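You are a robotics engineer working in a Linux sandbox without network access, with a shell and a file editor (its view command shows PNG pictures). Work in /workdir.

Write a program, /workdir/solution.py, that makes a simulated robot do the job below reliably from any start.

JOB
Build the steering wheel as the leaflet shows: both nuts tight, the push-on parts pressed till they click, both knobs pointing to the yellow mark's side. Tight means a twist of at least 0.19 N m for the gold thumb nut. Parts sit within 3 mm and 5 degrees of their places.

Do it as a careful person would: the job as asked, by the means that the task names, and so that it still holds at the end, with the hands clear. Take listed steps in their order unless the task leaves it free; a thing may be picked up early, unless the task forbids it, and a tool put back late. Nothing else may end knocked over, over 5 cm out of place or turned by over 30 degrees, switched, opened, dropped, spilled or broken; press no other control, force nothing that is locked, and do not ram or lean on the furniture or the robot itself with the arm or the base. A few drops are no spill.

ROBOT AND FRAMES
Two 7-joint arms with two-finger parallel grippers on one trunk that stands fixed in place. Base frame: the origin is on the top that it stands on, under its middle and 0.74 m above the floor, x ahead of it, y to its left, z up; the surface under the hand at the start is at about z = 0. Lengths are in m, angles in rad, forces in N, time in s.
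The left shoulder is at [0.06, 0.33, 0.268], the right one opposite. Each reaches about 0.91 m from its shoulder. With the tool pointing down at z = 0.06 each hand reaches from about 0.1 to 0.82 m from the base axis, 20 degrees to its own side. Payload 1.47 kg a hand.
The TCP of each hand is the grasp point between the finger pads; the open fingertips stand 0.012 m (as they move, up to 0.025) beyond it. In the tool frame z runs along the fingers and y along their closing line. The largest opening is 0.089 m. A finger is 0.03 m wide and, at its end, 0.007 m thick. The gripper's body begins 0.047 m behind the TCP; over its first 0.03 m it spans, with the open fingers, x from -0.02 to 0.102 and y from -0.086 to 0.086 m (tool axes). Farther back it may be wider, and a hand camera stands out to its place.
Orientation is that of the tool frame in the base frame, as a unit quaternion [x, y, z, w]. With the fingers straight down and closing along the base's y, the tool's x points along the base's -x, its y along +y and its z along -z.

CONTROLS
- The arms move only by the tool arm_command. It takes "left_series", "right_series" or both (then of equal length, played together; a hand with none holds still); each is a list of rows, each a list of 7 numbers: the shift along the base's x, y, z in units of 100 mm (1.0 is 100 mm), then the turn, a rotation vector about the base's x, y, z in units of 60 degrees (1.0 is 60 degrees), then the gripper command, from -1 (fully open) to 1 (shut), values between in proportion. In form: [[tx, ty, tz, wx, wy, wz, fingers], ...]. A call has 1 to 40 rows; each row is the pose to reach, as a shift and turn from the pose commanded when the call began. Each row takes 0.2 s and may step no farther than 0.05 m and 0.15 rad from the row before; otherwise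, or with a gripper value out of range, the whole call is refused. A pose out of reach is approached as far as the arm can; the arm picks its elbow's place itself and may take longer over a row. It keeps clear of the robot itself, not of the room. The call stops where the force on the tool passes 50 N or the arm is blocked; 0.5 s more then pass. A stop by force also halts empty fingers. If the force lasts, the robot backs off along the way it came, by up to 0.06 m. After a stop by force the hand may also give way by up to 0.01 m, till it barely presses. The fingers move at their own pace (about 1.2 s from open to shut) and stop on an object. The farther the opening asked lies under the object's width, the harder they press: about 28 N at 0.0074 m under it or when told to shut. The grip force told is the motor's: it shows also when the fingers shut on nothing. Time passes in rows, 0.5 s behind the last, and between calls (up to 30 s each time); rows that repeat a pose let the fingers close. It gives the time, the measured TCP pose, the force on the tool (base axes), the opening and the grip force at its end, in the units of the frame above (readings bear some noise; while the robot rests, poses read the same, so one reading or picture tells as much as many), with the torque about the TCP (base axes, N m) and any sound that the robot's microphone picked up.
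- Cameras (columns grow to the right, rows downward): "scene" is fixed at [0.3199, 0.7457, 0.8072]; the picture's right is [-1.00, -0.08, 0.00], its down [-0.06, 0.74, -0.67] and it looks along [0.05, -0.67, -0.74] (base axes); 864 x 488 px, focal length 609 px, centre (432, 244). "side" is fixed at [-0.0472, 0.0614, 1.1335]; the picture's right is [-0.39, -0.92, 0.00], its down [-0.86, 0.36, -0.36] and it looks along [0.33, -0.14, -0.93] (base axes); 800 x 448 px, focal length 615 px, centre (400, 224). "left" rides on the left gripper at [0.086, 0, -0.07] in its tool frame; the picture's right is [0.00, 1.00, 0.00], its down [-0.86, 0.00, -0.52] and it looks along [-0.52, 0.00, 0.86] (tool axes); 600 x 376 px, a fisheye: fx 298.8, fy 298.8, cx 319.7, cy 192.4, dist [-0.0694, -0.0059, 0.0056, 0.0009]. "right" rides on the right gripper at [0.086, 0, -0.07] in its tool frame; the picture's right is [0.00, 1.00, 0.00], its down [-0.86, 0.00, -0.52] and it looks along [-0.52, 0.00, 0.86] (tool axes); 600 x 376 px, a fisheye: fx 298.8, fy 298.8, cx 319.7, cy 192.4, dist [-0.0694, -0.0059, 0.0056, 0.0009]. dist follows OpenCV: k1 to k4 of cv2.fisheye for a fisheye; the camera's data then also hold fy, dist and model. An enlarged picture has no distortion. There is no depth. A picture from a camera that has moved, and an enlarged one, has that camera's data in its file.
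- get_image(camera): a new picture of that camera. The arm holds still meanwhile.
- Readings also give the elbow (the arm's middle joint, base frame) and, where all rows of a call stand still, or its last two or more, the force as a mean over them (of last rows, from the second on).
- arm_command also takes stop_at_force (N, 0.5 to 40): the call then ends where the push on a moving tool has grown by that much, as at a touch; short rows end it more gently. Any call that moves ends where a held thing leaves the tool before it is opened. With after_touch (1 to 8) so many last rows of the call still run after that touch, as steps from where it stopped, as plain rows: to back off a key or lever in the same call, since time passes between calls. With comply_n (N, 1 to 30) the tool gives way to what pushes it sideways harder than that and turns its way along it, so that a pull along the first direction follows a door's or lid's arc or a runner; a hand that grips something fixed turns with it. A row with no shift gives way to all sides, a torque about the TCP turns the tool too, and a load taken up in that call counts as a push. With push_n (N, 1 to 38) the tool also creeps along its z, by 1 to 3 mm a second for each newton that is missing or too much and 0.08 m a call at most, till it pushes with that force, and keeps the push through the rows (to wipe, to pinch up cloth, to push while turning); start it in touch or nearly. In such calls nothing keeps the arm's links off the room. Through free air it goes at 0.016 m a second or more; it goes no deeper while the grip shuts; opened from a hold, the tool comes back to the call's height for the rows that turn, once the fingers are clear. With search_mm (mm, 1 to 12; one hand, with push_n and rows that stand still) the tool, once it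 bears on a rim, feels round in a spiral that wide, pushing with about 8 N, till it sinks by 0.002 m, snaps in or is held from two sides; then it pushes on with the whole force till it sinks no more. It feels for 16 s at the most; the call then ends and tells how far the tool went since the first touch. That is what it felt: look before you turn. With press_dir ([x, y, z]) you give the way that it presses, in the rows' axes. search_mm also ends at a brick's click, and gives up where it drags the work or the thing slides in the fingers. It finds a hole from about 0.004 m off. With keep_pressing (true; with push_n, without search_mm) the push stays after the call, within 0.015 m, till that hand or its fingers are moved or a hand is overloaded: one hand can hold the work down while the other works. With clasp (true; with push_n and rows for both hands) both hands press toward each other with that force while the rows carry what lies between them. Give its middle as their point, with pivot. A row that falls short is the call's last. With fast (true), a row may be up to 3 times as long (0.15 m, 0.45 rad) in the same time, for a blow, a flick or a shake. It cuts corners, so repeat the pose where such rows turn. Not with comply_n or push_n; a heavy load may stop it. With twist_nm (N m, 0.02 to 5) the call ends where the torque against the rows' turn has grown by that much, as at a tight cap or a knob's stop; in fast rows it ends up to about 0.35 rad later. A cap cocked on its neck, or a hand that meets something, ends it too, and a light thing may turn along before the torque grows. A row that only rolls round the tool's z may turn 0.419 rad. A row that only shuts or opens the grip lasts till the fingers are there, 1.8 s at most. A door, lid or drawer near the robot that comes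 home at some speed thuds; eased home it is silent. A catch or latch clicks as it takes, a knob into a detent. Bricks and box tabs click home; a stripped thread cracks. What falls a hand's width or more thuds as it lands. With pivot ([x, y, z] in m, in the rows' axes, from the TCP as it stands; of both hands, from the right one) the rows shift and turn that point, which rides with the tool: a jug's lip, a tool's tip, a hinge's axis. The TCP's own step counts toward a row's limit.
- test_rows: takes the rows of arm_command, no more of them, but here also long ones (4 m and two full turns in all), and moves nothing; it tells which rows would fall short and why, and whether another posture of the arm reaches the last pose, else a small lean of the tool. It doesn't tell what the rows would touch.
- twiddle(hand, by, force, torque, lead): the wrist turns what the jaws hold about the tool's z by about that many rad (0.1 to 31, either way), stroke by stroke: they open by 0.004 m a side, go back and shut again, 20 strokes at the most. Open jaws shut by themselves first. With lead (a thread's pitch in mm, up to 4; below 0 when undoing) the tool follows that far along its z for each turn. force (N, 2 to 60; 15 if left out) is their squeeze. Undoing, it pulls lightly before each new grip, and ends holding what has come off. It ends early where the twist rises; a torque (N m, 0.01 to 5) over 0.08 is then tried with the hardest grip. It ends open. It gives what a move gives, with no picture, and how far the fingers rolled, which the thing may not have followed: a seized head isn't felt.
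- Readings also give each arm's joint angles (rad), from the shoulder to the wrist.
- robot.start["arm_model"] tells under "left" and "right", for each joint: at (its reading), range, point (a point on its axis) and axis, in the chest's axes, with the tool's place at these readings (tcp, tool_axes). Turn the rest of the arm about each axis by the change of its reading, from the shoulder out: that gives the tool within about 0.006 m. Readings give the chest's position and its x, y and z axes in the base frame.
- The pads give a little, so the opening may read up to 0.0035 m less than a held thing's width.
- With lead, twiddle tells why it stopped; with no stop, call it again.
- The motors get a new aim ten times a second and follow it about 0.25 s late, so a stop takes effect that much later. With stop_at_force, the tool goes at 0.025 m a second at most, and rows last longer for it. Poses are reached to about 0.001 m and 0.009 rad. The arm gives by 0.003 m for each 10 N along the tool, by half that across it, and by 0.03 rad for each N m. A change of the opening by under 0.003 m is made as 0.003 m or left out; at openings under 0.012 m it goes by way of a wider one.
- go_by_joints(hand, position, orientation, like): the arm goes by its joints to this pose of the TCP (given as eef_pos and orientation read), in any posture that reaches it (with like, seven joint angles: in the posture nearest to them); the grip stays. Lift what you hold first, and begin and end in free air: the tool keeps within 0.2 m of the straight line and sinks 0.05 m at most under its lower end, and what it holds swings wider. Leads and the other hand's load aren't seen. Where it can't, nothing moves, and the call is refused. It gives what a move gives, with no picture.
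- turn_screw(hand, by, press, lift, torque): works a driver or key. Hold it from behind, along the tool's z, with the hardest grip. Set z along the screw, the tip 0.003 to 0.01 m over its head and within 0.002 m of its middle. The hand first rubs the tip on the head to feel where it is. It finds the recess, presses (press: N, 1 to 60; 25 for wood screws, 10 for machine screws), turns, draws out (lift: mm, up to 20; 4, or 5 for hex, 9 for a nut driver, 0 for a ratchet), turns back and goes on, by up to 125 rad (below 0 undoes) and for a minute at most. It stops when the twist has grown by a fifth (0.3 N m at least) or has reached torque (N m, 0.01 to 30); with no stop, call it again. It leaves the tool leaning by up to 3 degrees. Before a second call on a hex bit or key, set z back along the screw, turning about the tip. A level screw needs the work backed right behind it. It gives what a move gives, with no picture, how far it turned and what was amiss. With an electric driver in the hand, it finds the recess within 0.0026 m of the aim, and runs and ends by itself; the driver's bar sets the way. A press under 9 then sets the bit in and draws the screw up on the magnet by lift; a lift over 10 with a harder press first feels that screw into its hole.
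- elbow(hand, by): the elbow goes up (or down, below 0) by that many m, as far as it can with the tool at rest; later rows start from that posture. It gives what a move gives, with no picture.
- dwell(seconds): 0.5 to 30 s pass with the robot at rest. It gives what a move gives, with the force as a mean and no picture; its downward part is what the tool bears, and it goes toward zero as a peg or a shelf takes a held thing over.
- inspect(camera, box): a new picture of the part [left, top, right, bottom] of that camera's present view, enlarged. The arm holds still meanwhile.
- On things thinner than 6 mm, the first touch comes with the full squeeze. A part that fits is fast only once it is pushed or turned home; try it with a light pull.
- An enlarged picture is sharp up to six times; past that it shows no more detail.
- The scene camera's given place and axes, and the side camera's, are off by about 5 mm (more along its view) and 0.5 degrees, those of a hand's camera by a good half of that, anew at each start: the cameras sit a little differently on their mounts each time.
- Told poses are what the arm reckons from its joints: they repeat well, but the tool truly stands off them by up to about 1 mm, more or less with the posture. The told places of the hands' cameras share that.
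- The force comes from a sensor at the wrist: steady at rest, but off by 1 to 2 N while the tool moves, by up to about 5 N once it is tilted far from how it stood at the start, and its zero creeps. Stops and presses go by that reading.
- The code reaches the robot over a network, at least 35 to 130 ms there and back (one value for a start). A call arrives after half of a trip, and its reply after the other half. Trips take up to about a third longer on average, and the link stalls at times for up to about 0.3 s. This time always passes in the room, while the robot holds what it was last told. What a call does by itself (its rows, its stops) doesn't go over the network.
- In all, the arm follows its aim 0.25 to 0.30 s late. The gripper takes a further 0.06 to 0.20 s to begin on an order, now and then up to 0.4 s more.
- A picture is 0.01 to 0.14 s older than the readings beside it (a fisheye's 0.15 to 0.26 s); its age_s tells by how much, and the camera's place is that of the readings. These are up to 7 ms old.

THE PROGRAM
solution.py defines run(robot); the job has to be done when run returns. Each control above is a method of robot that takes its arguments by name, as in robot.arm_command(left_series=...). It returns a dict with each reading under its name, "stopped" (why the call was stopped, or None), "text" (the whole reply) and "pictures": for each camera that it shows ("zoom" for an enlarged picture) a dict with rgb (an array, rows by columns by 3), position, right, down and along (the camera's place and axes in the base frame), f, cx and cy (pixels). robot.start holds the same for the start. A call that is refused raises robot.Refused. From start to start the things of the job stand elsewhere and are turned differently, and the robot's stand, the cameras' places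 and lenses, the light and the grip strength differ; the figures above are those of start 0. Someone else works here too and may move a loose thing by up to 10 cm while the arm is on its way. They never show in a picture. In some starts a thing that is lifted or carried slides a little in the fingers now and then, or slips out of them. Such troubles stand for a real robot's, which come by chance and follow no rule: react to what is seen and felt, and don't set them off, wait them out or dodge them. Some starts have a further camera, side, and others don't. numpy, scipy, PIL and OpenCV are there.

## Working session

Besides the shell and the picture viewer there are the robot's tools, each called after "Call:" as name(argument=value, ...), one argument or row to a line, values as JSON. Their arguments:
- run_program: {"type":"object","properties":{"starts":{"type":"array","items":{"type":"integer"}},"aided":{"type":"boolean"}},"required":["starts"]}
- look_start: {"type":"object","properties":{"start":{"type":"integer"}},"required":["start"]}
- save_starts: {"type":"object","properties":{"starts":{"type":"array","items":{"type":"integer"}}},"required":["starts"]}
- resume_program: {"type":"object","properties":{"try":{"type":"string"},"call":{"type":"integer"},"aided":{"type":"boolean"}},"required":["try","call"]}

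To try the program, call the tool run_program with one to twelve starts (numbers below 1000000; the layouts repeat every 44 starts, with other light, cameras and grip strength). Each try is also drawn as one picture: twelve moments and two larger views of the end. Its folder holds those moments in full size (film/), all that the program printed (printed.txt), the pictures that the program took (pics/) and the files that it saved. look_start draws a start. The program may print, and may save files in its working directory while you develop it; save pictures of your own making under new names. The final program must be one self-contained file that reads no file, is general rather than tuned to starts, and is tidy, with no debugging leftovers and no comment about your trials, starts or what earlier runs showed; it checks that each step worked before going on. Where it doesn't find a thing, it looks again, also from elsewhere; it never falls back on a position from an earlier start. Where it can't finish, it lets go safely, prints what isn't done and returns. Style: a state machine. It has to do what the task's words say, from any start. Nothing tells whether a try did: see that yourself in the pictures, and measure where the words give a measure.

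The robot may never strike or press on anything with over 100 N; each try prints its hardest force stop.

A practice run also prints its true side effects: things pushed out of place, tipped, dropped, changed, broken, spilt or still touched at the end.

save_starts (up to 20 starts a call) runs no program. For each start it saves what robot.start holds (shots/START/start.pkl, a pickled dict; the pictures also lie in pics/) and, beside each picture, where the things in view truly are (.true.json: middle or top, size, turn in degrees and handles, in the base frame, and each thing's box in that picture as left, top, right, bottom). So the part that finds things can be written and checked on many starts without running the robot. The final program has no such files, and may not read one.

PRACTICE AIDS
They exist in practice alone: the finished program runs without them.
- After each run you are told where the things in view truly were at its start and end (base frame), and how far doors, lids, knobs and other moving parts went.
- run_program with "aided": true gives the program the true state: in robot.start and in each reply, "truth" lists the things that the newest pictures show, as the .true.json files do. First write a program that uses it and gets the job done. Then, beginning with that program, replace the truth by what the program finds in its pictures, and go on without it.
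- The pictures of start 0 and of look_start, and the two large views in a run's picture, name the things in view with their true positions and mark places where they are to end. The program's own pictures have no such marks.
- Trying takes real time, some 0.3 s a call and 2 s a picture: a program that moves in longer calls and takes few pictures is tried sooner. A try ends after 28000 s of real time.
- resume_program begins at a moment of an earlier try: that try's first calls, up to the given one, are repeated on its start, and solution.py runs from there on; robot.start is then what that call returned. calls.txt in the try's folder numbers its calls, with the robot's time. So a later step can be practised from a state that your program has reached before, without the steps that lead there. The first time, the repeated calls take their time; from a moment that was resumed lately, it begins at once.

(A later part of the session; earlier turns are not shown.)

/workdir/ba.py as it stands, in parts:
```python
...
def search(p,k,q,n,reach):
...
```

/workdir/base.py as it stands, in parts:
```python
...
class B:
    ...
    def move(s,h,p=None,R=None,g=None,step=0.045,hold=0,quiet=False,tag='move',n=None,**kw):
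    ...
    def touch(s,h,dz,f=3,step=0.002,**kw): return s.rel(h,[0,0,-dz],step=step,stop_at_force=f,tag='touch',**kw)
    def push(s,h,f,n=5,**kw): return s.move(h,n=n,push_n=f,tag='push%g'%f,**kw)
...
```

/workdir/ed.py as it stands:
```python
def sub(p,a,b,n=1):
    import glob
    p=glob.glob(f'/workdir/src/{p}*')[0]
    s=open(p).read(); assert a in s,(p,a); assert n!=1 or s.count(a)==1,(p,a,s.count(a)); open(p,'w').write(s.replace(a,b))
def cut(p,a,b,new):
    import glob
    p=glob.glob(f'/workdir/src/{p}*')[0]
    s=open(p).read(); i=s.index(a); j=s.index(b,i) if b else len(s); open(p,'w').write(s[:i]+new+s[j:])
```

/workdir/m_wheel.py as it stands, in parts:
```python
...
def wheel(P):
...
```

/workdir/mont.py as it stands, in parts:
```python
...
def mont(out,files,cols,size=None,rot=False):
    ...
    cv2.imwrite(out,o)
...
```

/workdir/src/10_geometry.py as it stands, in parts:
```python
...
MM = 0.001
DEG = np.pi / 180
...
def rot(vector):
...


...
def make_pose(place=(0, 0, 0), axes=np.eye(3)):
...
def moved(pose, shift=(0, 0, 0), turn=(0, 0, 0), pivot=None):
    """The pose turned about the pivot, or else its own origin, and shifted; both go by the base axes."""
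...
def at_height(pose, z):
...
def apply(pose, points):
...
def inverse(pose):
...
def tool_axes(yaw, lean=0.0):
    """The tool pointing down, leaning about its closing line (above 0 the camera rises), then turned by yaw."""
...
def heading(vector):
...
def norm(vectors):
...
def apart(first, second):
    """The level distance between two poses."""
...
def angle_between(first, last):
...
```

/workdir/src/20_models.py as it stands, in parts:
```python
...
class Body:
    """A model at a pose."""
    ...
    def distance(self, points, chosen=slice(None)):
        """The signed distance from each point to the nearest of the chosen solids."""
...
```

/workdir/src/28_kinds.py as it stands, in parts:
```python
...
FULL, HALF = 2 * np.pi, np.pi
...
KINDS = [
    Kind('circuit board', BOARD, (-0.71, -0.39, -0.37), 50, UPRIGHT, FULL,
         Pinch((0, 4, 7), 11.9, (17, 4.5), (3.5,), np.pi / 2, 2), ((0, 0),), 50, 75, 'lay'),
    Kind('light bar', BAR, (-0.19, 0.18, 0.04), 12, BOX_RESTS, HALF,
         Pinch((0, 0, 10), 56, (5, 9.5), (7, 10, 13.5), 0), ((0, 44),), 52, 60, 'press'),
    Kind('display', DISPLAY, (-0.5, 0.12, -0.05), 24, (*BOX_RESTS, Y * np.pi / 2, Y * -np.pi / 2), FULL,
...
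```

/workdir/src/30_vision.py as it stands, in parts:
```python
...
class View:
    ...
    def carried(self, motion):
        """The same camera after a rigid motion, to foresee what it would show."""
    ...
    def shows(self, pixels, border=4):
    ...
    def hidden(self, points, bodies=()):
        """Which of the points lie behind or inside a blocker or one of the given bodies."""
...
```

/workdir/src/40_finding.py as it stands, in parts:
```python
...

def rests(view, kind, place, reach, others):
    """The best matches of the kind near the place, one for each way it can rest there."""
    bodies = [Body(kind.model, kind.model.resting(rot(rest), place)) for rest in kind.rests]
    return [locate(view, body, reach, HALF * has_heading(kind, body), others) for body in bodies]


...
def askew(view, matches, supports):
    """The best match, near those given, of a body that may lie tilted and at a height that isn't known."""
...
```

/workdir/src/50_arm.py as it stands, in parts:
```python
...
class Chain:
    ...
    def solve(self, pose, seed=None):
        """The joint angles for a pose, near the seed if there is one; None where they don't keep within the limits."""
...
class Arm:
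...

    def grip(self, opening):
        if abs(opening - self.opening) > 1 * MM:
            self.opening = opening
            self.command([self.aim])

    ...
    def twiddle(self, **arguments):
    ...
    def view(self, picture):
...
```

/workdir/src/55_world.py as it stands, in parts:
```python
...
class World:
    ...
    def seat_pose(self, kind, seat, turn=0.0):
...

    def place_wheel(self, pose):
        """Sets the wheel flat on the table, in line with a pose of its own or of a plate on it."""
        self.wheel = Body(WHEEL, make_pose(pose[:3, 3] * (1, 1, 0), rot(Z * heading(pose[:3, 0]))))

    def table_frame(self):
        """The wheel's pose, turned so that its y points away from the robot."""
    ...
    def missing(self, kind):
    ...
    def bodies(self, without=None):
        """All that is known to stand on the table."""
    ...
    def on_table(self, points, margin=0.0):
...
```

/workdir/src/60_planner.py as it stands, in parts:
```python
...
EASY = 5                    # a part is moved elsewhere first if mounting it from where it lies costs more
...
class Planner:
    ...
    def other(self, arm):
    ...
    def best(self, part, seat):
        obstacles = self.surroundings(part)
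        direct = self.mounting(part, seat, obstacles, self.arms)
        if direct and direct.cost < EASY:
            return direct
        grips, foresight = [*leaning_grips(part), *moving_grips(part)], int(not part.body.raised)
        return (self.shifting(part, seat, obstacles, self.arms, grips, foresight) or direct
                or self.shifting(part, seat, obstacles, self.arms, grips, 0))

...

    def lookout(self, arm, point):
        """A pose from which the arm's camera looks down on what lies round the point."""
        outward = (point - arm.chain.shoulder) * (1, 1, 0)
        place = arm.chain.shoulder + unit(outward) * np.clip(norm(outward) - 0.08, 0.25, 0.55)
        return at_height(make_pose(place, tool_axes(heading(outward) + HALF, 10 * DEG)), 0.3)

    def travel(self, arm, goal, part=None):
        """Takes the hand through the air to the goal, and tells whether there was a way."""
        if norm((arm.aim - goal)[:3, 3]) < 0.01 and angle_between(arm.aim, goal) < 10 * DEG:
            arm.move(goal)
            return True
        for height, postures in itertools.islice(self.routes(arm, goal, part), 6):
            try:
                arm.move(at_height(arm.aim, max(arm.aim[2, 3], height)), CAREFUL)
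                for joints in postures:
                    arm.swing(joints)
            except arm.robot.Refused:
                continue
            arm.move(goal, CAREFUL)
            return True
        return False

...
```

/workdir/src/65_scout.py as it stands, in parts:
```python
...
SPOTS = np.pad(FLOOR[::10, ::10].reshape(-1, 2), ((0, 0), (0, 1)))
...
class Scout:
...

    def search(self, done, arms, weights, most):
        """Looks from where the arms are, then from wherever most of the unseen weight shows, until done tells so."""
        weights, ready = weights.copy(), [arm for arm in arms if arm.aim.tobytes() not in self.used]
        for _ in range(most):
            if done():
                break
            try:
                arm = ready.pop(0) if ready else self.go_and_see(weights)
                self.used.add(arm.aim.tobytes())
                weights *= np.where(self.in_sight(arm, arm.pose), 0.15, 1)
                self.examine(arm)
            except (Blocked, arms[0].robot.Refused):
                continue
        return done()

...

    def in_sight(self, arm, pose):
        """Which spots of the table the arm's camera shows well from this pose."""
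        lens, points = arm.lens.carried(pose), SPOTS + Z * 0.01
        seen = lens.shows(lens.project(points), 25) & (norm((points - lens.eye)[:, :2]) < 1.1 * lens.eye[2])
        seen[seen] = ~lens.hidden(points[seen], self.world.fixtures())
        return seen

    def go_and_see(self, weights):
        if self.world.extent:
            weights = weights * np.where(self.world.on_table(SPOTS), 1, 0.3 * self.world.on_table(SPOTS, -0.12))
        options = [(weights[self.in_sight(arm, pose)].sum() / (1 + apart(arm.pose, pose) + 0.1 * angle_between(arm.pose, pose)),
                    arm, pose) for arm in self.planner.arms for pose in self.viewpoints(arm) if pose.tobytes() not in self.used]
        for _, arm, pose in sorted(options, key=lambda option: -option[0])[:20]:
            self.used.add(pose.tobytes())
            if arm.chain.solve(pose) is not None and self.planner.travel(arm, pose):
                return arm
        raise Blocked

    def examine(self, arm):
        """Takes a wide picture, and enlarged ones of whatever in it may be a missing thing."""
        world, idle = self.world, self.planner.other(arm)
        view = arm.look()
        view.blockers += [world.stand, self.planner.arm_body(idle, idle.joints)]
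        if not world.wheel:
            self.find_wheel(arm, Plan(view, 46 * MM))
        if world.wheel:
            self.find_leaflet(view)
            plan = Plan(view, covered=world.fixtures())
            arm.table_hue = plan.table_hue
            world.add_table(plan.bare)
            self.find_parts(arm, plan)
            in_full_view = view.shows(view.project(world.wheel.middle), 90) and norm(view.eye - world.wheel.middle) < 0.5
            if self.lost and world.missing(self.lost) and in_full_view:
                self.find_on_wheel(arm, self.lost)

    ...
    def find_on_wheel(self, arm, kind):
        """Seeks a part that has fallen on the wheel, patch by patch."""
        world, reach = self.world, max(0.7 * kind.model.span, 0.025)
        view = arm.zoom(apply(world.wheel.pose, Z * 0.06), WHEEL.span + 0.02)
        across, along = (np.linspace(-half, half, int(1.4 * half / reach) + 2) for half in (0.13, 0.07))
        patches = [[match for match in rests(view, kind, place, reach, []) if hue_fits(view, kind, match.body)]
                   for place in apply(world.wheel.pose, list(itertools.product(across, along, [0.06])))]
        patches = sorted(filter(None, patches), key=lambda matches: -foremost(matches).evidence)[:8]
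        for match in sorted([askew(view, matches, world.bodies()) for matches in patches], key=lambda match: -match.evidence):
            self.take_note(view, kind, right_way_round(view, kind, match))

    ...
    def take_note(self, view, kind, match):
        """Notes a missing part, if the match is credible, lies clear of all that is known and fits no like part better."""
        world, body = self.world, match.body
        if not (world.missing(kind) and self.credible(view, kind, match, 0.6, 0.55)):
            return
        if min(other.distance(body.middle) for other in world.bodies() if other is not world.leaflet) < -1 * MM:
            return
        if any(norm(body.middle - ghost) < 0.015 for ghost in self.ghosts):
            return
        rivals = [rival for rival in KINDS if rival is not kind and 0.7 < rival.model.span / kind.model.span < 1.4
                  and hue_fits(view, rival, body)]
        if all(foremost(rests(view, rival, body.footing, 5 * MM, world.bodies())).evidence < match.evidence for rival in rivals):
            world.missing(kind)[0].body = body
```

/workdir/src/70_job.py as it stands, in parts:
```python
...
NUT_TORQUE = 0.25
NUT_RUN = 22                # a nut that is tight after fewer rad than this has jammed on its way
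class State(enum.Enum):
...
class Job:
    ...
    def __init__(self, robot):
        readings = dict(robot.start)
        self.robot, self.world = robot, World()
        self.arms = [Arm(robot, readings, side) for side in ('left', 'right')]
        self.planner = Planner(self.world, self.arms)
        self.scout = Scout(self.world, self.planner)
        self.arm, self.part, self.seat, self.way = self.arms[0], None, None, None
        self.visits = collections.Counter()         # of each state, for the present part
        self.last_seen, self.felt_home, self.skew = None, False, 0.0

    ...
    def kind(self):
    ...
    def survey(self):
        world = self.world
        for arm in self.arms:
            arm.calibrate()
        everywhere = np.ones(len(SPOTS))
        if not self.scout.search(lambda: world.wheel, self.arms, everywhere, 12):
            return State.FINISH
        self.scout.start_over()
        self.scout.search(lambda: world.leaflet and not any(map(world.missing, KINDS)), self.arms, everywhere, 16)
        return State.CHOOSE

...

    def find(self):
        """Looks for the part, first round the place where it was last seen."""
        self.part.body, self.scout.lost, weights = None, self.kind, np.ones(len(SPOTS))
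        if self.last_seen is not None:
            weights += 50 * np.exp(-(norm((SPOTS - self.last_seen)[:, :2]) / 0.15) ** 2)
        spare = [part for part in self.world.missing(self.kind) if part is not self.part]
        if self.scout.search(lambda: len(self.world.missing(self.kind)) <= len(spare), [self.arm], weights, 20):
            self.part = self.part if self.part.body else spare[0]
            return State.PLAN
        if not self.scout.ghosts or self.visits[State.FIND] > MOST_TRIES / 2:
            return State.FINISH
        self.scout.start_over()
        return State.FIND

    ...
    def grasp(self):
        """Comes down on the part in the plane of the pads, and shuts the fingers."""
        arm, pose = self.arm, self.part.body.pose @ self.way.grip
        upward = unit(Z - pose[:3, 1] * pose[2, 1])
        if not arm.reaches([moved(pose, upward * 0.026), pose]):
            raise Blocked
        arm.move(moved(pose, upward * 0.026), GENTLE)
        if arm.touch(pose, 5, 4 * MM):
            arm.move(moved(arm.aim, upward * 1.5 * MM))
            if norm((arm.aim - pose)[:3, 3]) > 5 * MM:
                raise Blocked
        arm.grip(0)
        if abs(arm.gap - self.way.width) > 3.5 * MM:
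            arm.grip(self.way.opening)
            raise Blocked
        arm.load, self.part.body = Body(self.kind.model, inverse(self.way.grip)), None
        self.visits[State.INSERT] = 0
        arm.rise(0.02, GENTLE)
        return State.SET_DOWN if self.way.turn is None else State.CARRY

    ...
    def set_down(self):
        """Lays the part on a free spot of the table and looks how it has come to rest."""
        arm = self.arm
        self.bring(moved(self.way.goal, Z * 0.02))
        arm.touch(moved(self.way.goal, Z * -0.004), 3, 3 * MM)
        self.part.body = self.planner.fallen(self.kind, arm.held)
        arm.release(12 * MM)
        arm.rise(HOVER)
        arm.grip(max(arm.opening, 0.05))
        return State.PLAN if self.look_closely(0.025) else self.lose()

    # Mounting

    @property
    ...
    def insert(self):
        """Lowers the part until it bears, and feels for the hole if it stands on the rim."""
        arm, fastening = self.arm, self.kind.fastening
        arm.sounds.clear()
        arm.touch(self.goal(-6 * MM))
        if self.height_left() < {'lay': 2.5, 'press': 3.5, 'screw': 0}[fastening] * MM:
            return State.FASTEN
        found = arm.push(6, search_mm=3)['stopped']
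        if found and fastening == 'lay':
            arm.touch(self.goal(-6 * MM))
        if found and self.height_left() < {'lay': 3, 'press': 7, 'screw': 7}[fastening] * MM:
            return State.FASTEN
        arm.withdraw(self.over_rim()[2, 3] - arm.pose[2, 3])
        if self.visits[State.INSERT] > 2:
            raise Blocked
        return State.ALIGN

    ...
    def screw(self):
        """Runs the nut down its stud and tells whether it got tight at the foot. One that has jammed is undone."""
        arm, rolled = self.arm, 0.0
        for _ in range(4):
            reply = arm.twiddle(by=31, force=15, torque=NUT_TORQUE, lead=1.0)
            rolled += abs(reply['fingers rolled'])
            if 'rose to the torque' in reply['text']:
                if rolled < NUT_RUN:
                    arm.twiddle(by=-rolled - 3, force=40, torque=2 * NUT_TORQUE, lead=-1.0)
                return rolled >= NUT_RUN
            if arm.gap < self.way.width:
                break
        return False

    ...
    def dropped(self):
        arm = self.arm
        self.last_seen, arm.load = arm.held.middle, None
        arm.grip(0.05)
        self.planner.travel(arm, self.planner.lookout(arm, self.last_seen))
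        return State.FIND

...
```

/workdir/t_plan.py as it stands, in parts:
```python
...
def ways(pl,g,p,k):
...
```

```bash
cd /workdir && cat > nuts.py <<'E'
import sys,re,glob
for f in sorted(g for a in sys.argv[1:] for g in glob.glob(f'runs/{a}*/log.txt')):
    st=None; o=[]; nut=False; e=''
    for l in open(f):
        if l.startswith('=='):
            st=l.split()[1]; nut='thumb nut' in l
            if nut and st=='INSERT': o.append(f'\n{f[9:-8]} {e}')
            if nut and st in('DROPPED','FASTEN'): o.append(st[:4])
        if not nut: continue
        m=re.search(r'in_fingers.* su(\S+) .*ERR \[(.*?)\]',l)
        if m: e='su'+m[1]+' e'+','.join(m[2].split())
        m=re.match(r' +\d+ t(\d+) (\S+) \w \[(.*?)\] y\S+ l\S+ g(\S+) F\[(.*?)\]',l)
        if m and st in('INSERT',):
            o.append('| t%s z%s g%s'%(m[1][-2:],m[3].split()[2],m[4]))
            w=re.search(r'first touch: \[(.*?)\](.*)',l)
            if w: o.append(str([round(float(x)*1e3,1) for x in w[1].split(',')])+re.sub(r'stopped in row \d \(\w+ hand\):|; the commanded.*','',w[2])[:50])
    print(*o,end='')
E
python3 nuts.py 028 029 | cut -c1-200
```

```text
start12 su0.86 e-1.3,-1.,-0.9 | t31 z106. g22.3 | t48 z105.3 g22.0 [-0.2, 0.0, -0.5] | t49 z128.6 g22.0 
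start12 su0.78 e-0.4,-1.,0.3 | t54 z105.7 g22.0 | t61 z105.4 g22.0 [-1.0, -1.2, -0.2]  it sank and bears again, or is held from two sid FAST 
start12 su0.84 e-1.,-0.7,-0.7 | t26 z105.6 g22.9 | t32 z106.1 g22.0 [-1.2, 1.8, 0.0]  it sank and bears again, or is held from two sid FAST
start14 su0.78 e-0.,1.,-1.3 | t03 z106.4 g22.3 | t10 z106.1 g22.1 [-0.3, -0.3, -0.3]  it sank and bears again, or is held from two sid FAST 
start14 su0.82 e0.2,0.7,-0.9 | t91 z107.2 g22.1 | t97 z107.2 g22.1 [-2.7, 2.2, -0.1]  it sank and bears again, or is held from two sid FAST
start15 su0.88 e1.3,1.5,0.2 | t81 z106.2 g21.8 | t86 z106. g21.8 [0.1, 0.2, -0.2]  it sank and bears again, or is held from two sid FAST 
start15 su0.86 e0.4,1.4,-0.4 | t40 z106.5 g23.0 | t49 z105.9 g23.0 [0.8, 0.8, -0.2]  it sank and bears again, or is held from two sid FAST
start16 su0.91 e-0.4,1.5,0.6 | t48 z105.5 g22.4 | t55 z105.2 g22.0 [0.1, -0.8, -0.2]  it sank and bears again, or is held from two sid FAST 
start16 su0.83 e0.5,-0.2,-0.3 | t34 z106.4 g22.8 | t46 z105.7 g22.8 [-0.7, 1.1, -0.6]  it sank and bears again, or is held from two sid FAST
start17 su0.78 e1.3,-0.6,-0.6 | t90 z106.6 g22.4 | t03 z105.4 g22.0 [-0.8, 0.3, -0.8]  it sank and bears again, or is held from two sid FAST 
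start17 su0.86 e-0.4,-1.1,-0.2 | t95 z106.1 g22.8 | t08 z105.2 g22.0 [-3.5, -2.3, -0.7]  it sank and bears again, or is held from two sid FAST
start18 su0.81 e2.2,-0.1,-0.2 | t78 z106.7 g22.4 | t95 z105.6 g21.9 [-4.4, 2.9, -0.8] | t96 z133.1 g0.0 DROP DROP
start19 su0.82 e0.9,0.3,0.5 | t22 z106.1 g22.1 | t39 z106.6 g22.1 [-2.7, 1.8, 0.4] | t40 z133.8 g22.1 
start19 su0.76 e0.4,1.4,0.5 | t45 z106.8 g22.1 | t62 z106.6 g22.1 [4.6, 2.1, -0.2] | t63 z134.7 g22.1 
start19 su0.79 e1.1,-0.3,-0.6 | t70 z106.5 g22.1 | t77 z106.2 g22.1 [-0.5, 0.4, -0.3]  it sank and bears again, or is held from two sid FAST 
start19 su0.89 e1.1,0.7,-0.3 | t82 z106.2 g22.1 | t94 z105.7 g22.1 [0.4, -0.8, -0.4]  it sank and bears again, or is held from two sid FAST
start20 su0.79 e-0.1,-2.,-1.8 | t27 z106.8 g22.4 | t37 z105.3 g22.0 [0.0, -1.6, -1.7]  it sank and bears again, or is held from two sid FAST 
start20 su0.83 e0.3,1.7,-0.7 | t96 z106.1 g22.7 | t03 z105.7 g22.4 [-0.8, -1.2, -0.3]  it sank and bears again, or is held from two sid FAST
start21 su0.90 e1.2,-2.5,-1. | t64 z107.4 g22.8 | t74 z106.9 g22.1 [-0.1, -1.0, -0.3]  it sank and bears again, or is held from two sid FAST 
start21 su0.88 e-1.1,1.9,-1.1 | t31 z105.5 g22.4 | t48 z104.5 g22.1 [0.4, 0.8, -0.8] | t49 z129.1 g0.0 DROP DROP DROP DROP DROP DROP DROP 
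start21 su0.78 e-0.9,1.1,-1.2 | t28 z108.7 g22.1 | t32 z108.6 g22.1 [-0.2, 0.0, -0.1]  it sank and bears again, or is held from two sid FAST
start22 su0.83 e1.8,1.2,-0.6 | t37 z106.3 g22.4 | t54 z105.3 g22.1 [-0.3, -0.4, -0.8] | t55 z131.1 g0.0 DROP DROP DROP DROP
start23 su0.79 e0.2,-1.2,-0.2 | t94 z106.5 g22.3 | t00 z106.2 g22.0 [0.5, 0.3, -0.3]  it sank and bears again, or is held from two sid FAST 
start23 su0.88 e0.2,-1.4,0. | t57 z106.2 g22.3 | t62 z105.9 g22.0 [-0.3, 0.1, -0.2]  it sank and bears again, or is held from two sid FAST
start24 su0.88 e0.6,-0.4,-0.5 | t17 z105.9 g23.2 | t34 z105.2 g23.2 [0.5, 0.2, -0.6] | t35 z110.9 g23.2 | t36 z121. g23.2 
start24 su0.85 e0.1,-0.9,0.7 | t41 z107.9 g23.2 | t46 z107.6 g23.2 [1.0, 0.7, -0.1]  it sank and bears again, or is held from two sid FAST 
start24 su0.87 e0.1,0.6,-0.8 | t09 z106. g23.2 | t15 z106.1 g23.2 [-0.6, 0.8, -0.1]  it sank and bears again, or is held from two sid FAST
```

```bash
cd /workdir && F='s/ q\[[^]]*\]//; s/ +/ /g; s/\[ /[/g; s/arm_/a/; s/thumb nut //'; awk '/== DROPPED thumb/{n++} n>=2' runs/029_start18/log.txt | sed -E "$F" | grep -v "leaflet\|hue fails" | awk '!/askew|recognise/ || /ERR \[-?[0-9]\.?[0-9]? /' | head -40 | cut -c1-130;  awk '/== DROPPED thumb/{n++} n==1' runs/029_start22/log.txt | sed -E "$F" | grep "askew\|NOTED" | head -12 | cut -c1-130
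```

```text
== DROPPED (66, -40) t436 real 1256
 281 t438 a1 r [338.4 -135.8 126.8] y84.8 l0.1 g49.7 F[0.1 -0.3 0. ] 
 282 t441 go_b0 r [272.9 -181.6 300.1] y-145.3 l10.2 g49.7 F[0.3 -0.2 -0.2] 
== FIND (66, -40) t441 real 1264
 285 t444 go_b0 r [460.1 -330.3 359.8] y-180.0 l19.9 g49.7 F[-0.1 -0.6 0. ] 
 289 t450 go_b0 l [310.3 330.3 360.1] y-90.2 l20.1 g49.7 F[-0.2 -0.6 -0.7] 
 292 t453 go_b0 r [276.6 -455.4 360.3] y150.0 l20.0 g49.7 F[0.2 -0.2 0.1] 
 295 t458 go_b0 l [310.6 330.2 360.2] y179.7 l20.0 g49.7 F[-0.1 -0.8 -0.4] 
 298 t462 go_b0 r [610.5 -328.9 359. ] y-179.9 l19.6 g49.7 F[0.1 -0.5 -0.2] 
 301 t467 go_b0 l [460.7 330.1 360.1] y89.8 l20.0 g49.7 F[-0.2 -0.5 -0.1] 
 304 t472 go_b0 r [610.5 -330. 360.4] y90.0 l19.8 g49.7 F[0.1 -0.4 -0.2] 
 308 t477 go_b0 l [185.2 113.9 360. ] y119.9 l20.1 g49.7 F[-0.1 -0.1 -0.3] 
 311 t482 go_b0 r [185.4 -546.7 360. ] y120.2 l20.0 g49.7 F[0.1 -0.1 0.1] 
 314 t487 go_b0 l [60.3 79.8 360. ] y-0.1 l20.1 g49.7 F[-0.2 -0.5 -0.5] 
 317 t492 go_b0 l [340.6 193.7 354. ] y151.5 l-5.2 g49.7 F[-0.3 -0.6 -0.5] 
 318 t495 go_b0 l [406.2 530.8 359.8] y-59.8 l19.8 g49.7 F[-0.2 -0.7 -1. ] 
 321 t500 go_b0 r [536.3 -605.1 360.4] y60.1 l20.0 g49.7 F[0.1 -0.2 -0.1] 
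 324 t505 go_b0 l [185.5 546.7 359.9] y-119.9 l19.7 g49.7 F[0.1 -0.2 -0.9] 
 327 t511 go_b0 r [59.3 -579.7 359.6] y-0.1 l20.1 g49.7 F[0.4 -0.4 -0.2] 
 330 t515 go_b0 l [611.3 329.5 359.8] y-180.0 l19.7 g49.7 F[-0.3 -0.2 -0.6] 
 333 t520 go_b0 r [296.5 -330.4 345.7] y-180.0 l-6.4 g49.7 F[0.3 -0.3 -0.1] 
 334 t524 go_b0 r [60.4 -80.3 360.1] y0.1 l19.7 g49.7 F[0.2 -0.2 0. ] 
 337 t528 go_b0 l [610.3 329.9 360. ] y-90.1 l20.0 g49.7 F[-0.3 -0.5 -0.4] 
 340 t533 go_b0 r [417.6 -159.5 367.3] y-107.2 l11.6 g49.7 F[0.3 -0.4 -0.1] 
 341 t536 go_b0 r [536.7 -603.6 360.2] y150.0 l20.0 g49.7 F[0. -0.4 -0.2] 
 344 t539 go_b0 l [536.3 54.5 359.8] y-119.8 l20.0 g49.7 F[-0.3 0. -0.1] 
== FINISH (66, -40) t540 real 1478
 347 t543 go_b0 l [448.5 447. 448. ] y-117.7 l6.8 g49.7 F[-0.4 -0.6 0. ] 
 348 t545 go_b0 l [185.8 546.5 480.5] y-119.9 l0.1 g49.7 F[-0.1 -0.6 -0.1] 
 349 t547 go_b0 r [251.2 -659.1 480.3] y119.9 l0.2 g49.7 F[0.1 -0.1 0. ] 
 askew #245 sh1.00 su1.00 ev78 [338.8 -4.4 77.9] y-2.7 t0.0 ERR [1.8 -0.4 -3.1] y88.3 T0
 askew #245 sh1.00 su1.00 ev78 [338.8 -4.4 77.8] y-3.0 t0.0 ERR [1.8 -0.4 -3.2] y88.0 T0
 askew #245 sh1.00 su1.00 ev78 [338.8 -4.4 78.1] y-2.4 t0.0 ERR [1.8 -0.4 -2.9] y88.6 T0
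 askew #245 sh1.00 su0.98 ev81 [340.1 -6.3 60.3] y172.1 t34.3 ERR [3.1 -2.3 -20.7] y-96.9 T0
 askew #303 sh1.00 su1.00 ev100 [345.4 -14.1 62.1] y-4.2 t25.3 ERR [8.4 -10.1 -18.9] y86.8 T0
 askew #303 sh1.00 su1.00 ev100 [345.2 -13.8 63. ] y-5.6 t25.8 ERR [8.2 -9.8 -18. ] y85.4 T0
 askew #303 sh1.00 su1.00 ev100 [345.4 -14. 62.2] y-4.2 t25.4 ERR [8.4 -10. -18.8] y86.8 T0
 askew #303 sh1.00 su0.87 ev69 [340.8 -5.4 87.4] y-89.7 t64.7 ERR [3.8 -1.4 6.4] y1.3 T0
 askew #303 sh1.00 su0.88 ev72 [339.2 -6.6 85.9] y127.1 t46.5 ERR [2.2 -2.6 4.9] y-141.9 T0
 NOTED [345.2 -13.8 63. ] y-5.6 t25.8 ERR [8.2 -9.8 -18. ] y85.4 T0
 askew #310 sh1.00 su0.87 ev61 [337.3 -4.3 82.4] y-3.6 t0.0 ERR [0.3 -0.3 1.4] y87.4 T0
 askew #310 sh1.00 su0.91 ev67 [337.3 -4.4 82.7] y-3.0 t0.0 ERR [0.3 -0.4 1.7] y88.0 T0
```

```bash
cd /workdir && F='s/ q\[[^]]*\]//; s/ +/ /g; s/\[ /[/g; s/arm_/a/; s/thumb nut //'; awk '/== DROPPED thumb/{n++} n>=2' runs/029_start18/log.txt | sed -E "$F" | grep -v "hue fails" | sed -n 4,16p | cut -c1-130; grep -c askew runs/029_start18/log.txt; ls runs/029_start18/pics | sed -n '/^28[3-9]/p'; python3 - <<'E'
import cv2,glob
from mont import mont
fs=[glob.glob(f'runs/029_start18/pics/{c}_*.png') for c in (284,287,288)]
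mont('v/a.png',[cv2.resize(cv2.imread(f[0]),(600,400)) for f in fs if f],3)
E
```

```text
== FIND (66, -40) t441 real 1264
 settle #284 sh0.09 su0.51 ev4 leaflet [670.3 -86.4 132.7] y-89.5 t55.0 ERR [0.3 69.6 -0.3] y-0.5 T0
 285 t444 go_b0 r [460.1 -330.3 359.8] y-180.0 l19.9 g49.7 F[-0.1 -0.6 0. ] 
 settle #287 sh0.46 su0.77 ev350 leaflet [670.1 -156.7 132.7] y-89.1 t55.0 ERR [0.1 -0.7 -0.3] y-0.1 T0
 recognise #288 sh0.30 su0.77 ev14 [300.1 -93.5 7.5] y2.1 t0.0 ERR [-36.9 41.5 -73.5] y-47.9 T0
 289 t450 go_b0 l [310.3 330.3 360.1] y-90.2 l20.1 g49.7 F[-0.2 -0.6 -0.7] 
 settle #291 sh0.00 su0.00 ev0 leaflet [653.6 -174.2 132.7] y-98.2 t55.0 ERR [-16.4 -18.2 -0.3] y-9.2 T0
 292 t453 go_b0 r [276.6 -455.4 360.3] y150.0 l20.0 g49.7 F[0.2 -0.2 0.1] 
 settle #294 sh0.40 su0.75 ev294 leaflet [673.4 -153.8 132.7] y-89.0 t55.0
 295 t458 go_b0 l [310.6 330.2 360.2] y179.7 l20.0 g49.7 F[-0.1 -0.8 -0.4] 
 settle #297 sh0.27 su0.82 ev238 leaflet [667.5 -87.1 132.7] y-89.3 t55.0
 298 t462 go_b0 r [610.5 -328.9 359. ] y-179.9 l19.6 g49.7 F[0.1 -0.5 -0.2] 
 settle #300 sh0.77 su0.39 ev-226 leaflet [668.3 -159. 132.7] y-89.1 t55.0 ERR [-1.7 -3. -0.3] y-0.1 T0
12
288_zoom.json
288_zoom.png
```

View /workdir/v/a.png

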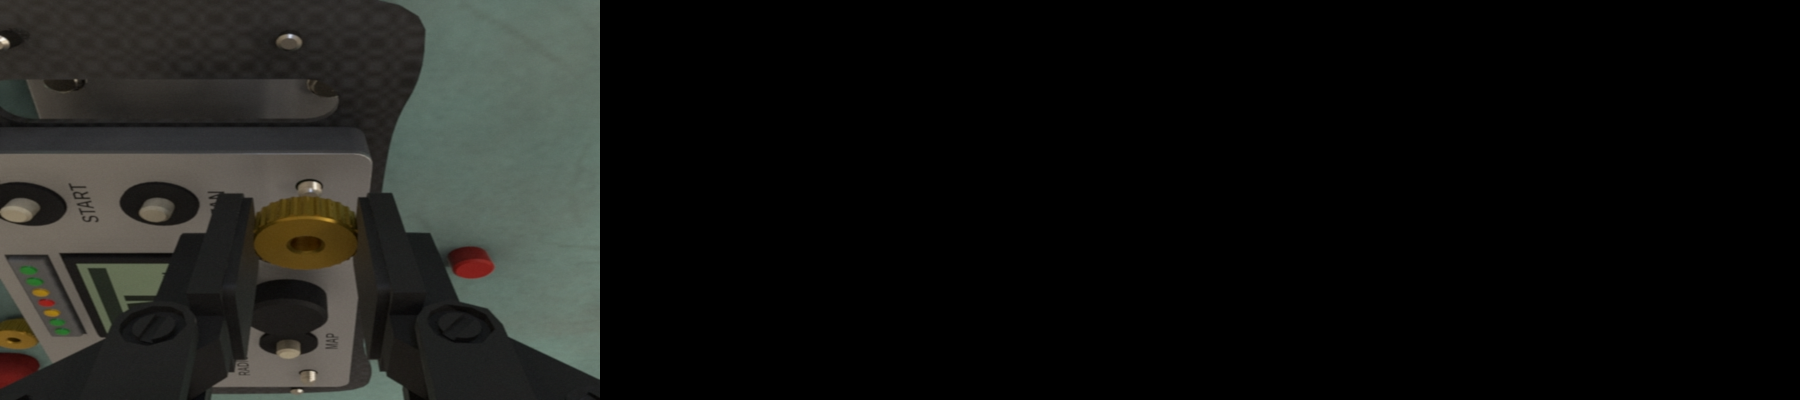

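```bash
cd /workdir && python3 - <<'E'
from ed import *
# arm
sub('50',"    def grip(self, opening):",'''    def tug(self):
        """Pulls lightly at what the fingers hold, and tells whether that is fast."""
        low = self.aim
        fast = self.touch(moved(low, Z * 5 * MM), 5)
        if fast:
            self.move(low)
        return fast

    def grip(self, opening):''')
# world
sub('55',"    def place_wheel(self, pose):",'''    def at_seat(self, part, seat):
        """Whether a loose part stands at its seat already."""
        return part.body.raised and part.body.tilt < 10 * DEG and apart(part.body.pose, self.seat_pose(part.kind, seat)) < 5 * MM

    def place_wheel(self, pose):''')
# planner
sub('60',"        if direct and direct.cost < EASY:","        if direct and (direct.cost < EASY or self.world.at_seat(part, seat)):")
cut('60',"    def lookout(self","    def travel(self","")
# scout
cut('65',"    def search(self","    def in_sight",'''    def search(self, done, weights, most, arms=(), focus=None):
        """Looks until done tells so: from where these arms are, then from wherever most of the unseen weight shows.
        With a focus, the views are aimed at that point."""
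        ready = [arm for arm in arms if arm.aim.tobytes() not in self.used]
        for _ in range(most):
            if done():
                break
            try:
                arm = ready.pop(0) if ready else self.go_and_see(weights, focus)
                self.used.add(arm.aim.tobytes())
                weights *= np.where(self.in_sight(arm, arm.pose), 0.15, 1)
                self.examine(arm)
            except (Blocked, self.planner.arms[0].robot.Refused):
                continue
        return done()

    def seek(self, kind, done, arm, last_seen):
        """Searches for a lost part: round the place where it was last seen, over the table and on the wheel."""
        self.lost, weights, top = kind, np.ones(len(SPOTS)), apply(self.world.wheel.pose, Z * 0.06)
        rounds = [(5, None), (3, top), (12, None), (3, top)]
        if last_seen is not None:
            weights += 50 * np.exp(-(norm((SPOTS - last_seen)[:, :2]) / 0.15) ** 2)
            over_wheel = self.world.wheel.distance(last_seen) < 0.06 and last_seen[2] > 0.04
            rounds.insert(0, (3, top if over_wheel else last_seen * (1, 1, 0)))
        return any(self.search(done, weights, most, [arm], focus) for most, focus in rounds)

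    def viewpoints(self, arm):
        """Poses to look from; they keep close to the shoulder until it is known what stands on the table."""
        radii = (0.25, 0.4, 0.55) if self.world.leaflet else (0.25,)
        for radius, bearing, yaw in itertools.product(radii, np.arange(-120, 121, 30) * DEG, np.array([90, 180, 270]) * DEG):
            place = arm.chain.shoulder + rot(Z * bearing) @ X * radius
            if place[0] > 0 and (not self.world.walls or self.world.walls.distance(place) > 0.15):
                yield at_height(make_pose(place, tool_axes(bearing + yaw, 20 * DEG)), 0.36)

    def lookouts(self, arm, focus):
        """Poses from which the arm's camera looks down on the point, turned all ways."""
        for yaw in heading(self.world.table_frame()[:3, 1]) + np.arange(0, FULL, 60 * DEG):
            pose = make_pose(axes=tool_axes(yaw, 20 * DEG))
            lens = arm.lens.carried(pose)
            yield moved(pose, focus - lens.eye - 0.32 * (lens.axes[2] - 0.14 * lens.axes[1]))

''')
cut('65',"    def go_and_see","    def examine",'''    def go_and_see(self, weights, focus):
        if self.world.extent:
            weights = weights * np.where(self.world.on_table(SPOTS), 1, 0.3 * self.world.on_table(SPOTS, -0.12))
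        options = [(weights[self.in_sight(arm, pose)].sum() / (1 + apart(arm.pose, pose) + 0.1 * angle_between(arm.pose, pose)),
                    arm, pose) for arm in self.planner.arms
                   for pose in (self.viewpoints(arm) if focus is None else self.lookouts(arm, focus))
                   if pose.tobytes() not in self.used]
        for _, arm, pose in sorted(options, key=lambda option: -option[0])[:20]:
            self.used.add(pose.tobytes())
            if arm.chain.solve(pose) is not None and self.planner.travel(arm, pose):
                return arm
        raise Blocked

''')
sub('65',"""        for match in sorted([askew(view, matches, world.bodies()) for matches in patches], key=lambda match: -match.evidence):
""","""        matches = [askew(view, matches, world.bodies()) for matches in patches]
        for match in sorted(matches, key=lambda match: -match.evidence * (0.7 if leans(match.body) else 1)):
""")
sub('65',"""        if min(other.distance(body.middle) for other in world.bodies() if other is not world.leaflet) < -1 * MM:
            return
        if any(norm(body.middle - ghost) < 0.015 for ghost in self.ghosts):
            return
""","""        known = [other for other in world.bodies() if other is not world.leaflet]
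        crown = body.middle + (body.middle - body.footing) / 2
        if min(other.distance(crown) for other in known) < 0 or (body.raised and view.hidden(crown[None], known)[0]):
            return
        if any(norm(body.middle - ghost) < 0.015 for ghost in self.ghosts):
            return
""")
sub('40',"def rests(view",'''def leans(body):
    """Whether the body lies neither flat nor on a side."""
    return 0.1 < abs(body.pose[2, 2]) < 0.99


def rests(view''')
# job
sub('70',"self.scout.search(lambda: world.wheel, self.arms, everywhere, 12)","self.scout.search(lambda: world.wheel, np.ones(len(SPOTS)), 12, self.arms)")
sub('70',"any(map(world.missing, KINDS)), self.arms, everywhere, 16)","any(map(world.missing, KINDS)), np.ones(len(SPOTS)), 16, self.arms)")
sub('70',"        everywhere = np.ones(len(SPOTS))\n","")
cut('70',"    def find(self)","            self.part = self.part if",'''    def find(self):
        """Looks for the part, or for another of its kind that isn't known yet."""
        world, self.part.body = self.world, None
        spare = [part for part in world.missing(self.kind) if part is not self.part]
        if self.scout.seek(self.kind, lambda: len(world.missing(self.kind)) <= len(spare), self.arm, self.last_seen):
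''')
sub('70',"""        arm.load, self.part.body = Body(self.kind.model, inverse(self.way.grip)), None
        self.visits[State.INSERT] = 0
""","""        on_stud = self.kind.fastening == 'screw' and self.world.at_seat(self.part, self.seat)
        arm.load, self.part.body = Body(self.kind.model, inverse(self.way.grip)), None
        if on_stud and arm.tug():
            return State.FASTEN
        self.visits[State.INSERT], self.rolled = 0, 0.0
""")
sub('70',"self.last_seen, self.felt_home, self.skew = None, False, 0.0","self.last_seen, self.felt_home, self.skew, self.rolled = None, False, 0.0, 0.0")
sub('70',"""        found = arm.push(6, search_mm=3)['stopped']
""","""        found = arm.push(6, search_mm=3)['stopped'] or (fastening == 'screw' and arm.tug())
""")
cut('70',"        arm, rolled = self.arm, 0.0","            if arm.gap <",'''        arm = self.arm
        for _ in range(4):
            reply = arm.twiddle(by=31, force=15, torque=NUT_TORQUE, lead=1.0)
            self.rolled += abs(reply['fingers rolled'])
            if 'rose to the torque' in reply['text']:
                if self.rolled >= NUT_RUN:
                    return True
                arm.twiddle(by=-self.rolled - 3, force=40, torque=2 * NUT_TORQUE, lead=-1.0)
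                self.rolled = 0.0
                break
''')
sub('70',"        self.planner.travel(arm, self.planner.lookout(arm, self.last_seen))\n","")
E
F='s/ q\[[^]]*\]//; s/ +/ /g; s/\[ /[/g; s/arm_/a/; s/thumb nut //'; grep -B9 -A3 "RAISED Blocked" runs/029_start20/log.txt | sed -E "$F" | cut -c1-250; grep -h -A4 "twid" runs/029_start19/log.txt | grep twid | sed -E "$F" | cut -c1-330 | tail -3
```

```text
 552 t971 go_b0 l [686.6 425.1 118.3] y171.4 l-0.1 g50.4 F[0.4 0.1 0. ] 
 recognise #554 sh1.00 su1.00 ev263 hand grip [690.8 423.3 10. ] y-98.6 t0.0 ERR [-0.2 1.3 0. ] y-179.6 T0
 555 t974 a1 l [687.4 423.6 118.5] y171.4 l-0.1 g44.4 F[0.4 0.5 -0.5] 
 556 t976 a2 l [691.2 423.3 63.2] y171.4 l-0.0 g44.4 F[0.3 0.1 0.4] 
 recognise #558 sh1.00 su0.91 ev205 hand grip [691.7 423.1 10. ] y-98.6 t0.1 ERR [0.7 1.1 0. ] y-179.6 T0
== GRASP hand grip (-118, 0) t977 real 3398
 560 t978 a1 l [691.4 423.2 54.7] y171.4 l-0.0 g44.4 F[0.3 0.2 0.2] 
 561 t979 a7 l [691.4 423. 53.4] y171.4 l0.1 g44.4 F[-1.5 0.2 0.5] {'stop_at_force': 5} stopped in row 2 (left hand): the force on the tool changed by as much as was asked; the commanded pose now lies on the row's line, as far along as th
 562 t980 a1 l [691.5 423.2 55.4] y171.4 l-0.0 g44.4 F[-0.4 -0.1 -0.5] 
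 RAISED Blocked ['grasp:1778']
== BLOCKED hand grip (-118, 0) t980 real 3403
 563 t983 a2 l [691.1 422.8 110.3] y171.4 l-0.0 g44.4 F[0.2 0.3 -0.3] {'stop_at_force': 20}
== PLAN hand grip (-118, 0) t983 real 3407
 304 t618 twid0 l [340.8 46.9 98.8] y69.2 l0.5 g34.3 F[0. -0.4 0.1] fingers rolled: 0.017 strokes: 2 stopped: the twist at the wrist rose to the torque asked for
 355 t754 twid0 r [335.4 -85.2 103.8] y67.7 l-0.6 g34.3 F[-0.8 -0.3 0.2] fingers rolled: 16.057 strokes: 6
 356 t823 twid0 r [335. -85.3 100.8] y104.7 l0.4 g34.3 F[-0.1 0. 0.5] fingers rolled: 15.481 strokes: 7 stopped: the twist at the wrist rose to the torque asked for
```

```bash
cd /workdir && ls && wc -l src/* && cat build.sh && cat x/quick.py
```

```text
ba.py
base.py
build.sh
c_fing.py
c_parts.py
c_parts2.py
c_wheel.py
c_z.py
delta_l.pkl
delta_r.pkl
dev.py
e1.py
e2.py
e3.py
e4.py
e5.py
e6.py
ed.py
ih.py
ins.py
kin.py
knobs.py
leaf.py
lg.sh
lib0.py
m_col.py
m_face.py
m_grip.py
m_small.py
m_wheel.py
mk.sh
mont.py
nuts.py
o1.txt
o2.txt
odd.sh
pics
rect.py
rp.py
runs
seq.py
shots
solution.py
src
src_bak1
start0
t_a.py
t_cal.py
t_draw.py
t_find.py
t_fp.py
t_hand.py
t_held.py
t_held2.py
t_hue.py
t_leads.py
t_onwheel.py
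t_plan.py
t_ptr.py
t_route.py
t_self.py
t_self2.py
t_size.py
t_table.py
v
wheel_fit.pkl
x
    97 src/10_geometry.py
   137 src/20_models.py
    86 src/25_parts.py
    68 src/28_kinds.py
   210 src/30_vision.py
   213 src/40_finding.py
   236 src/50_arm.py
    86 src/55_world.py
   369 src/60_planner.py
   171 src/65_scout.py
   348 src/70_job.py
   124 src/90_dev.py
  2145 total
#!/bin/bash
# build.sh final | dev [extra.py]
cd /workdir
if [ "$1" = final ]; then cat src/[1-8]*.py > solution.py; else cat src/[1-9]*.py $2 > solution.py; fi
python3 -c "import solution" && wc -l solution.py

MOST_TRIES = 14
```

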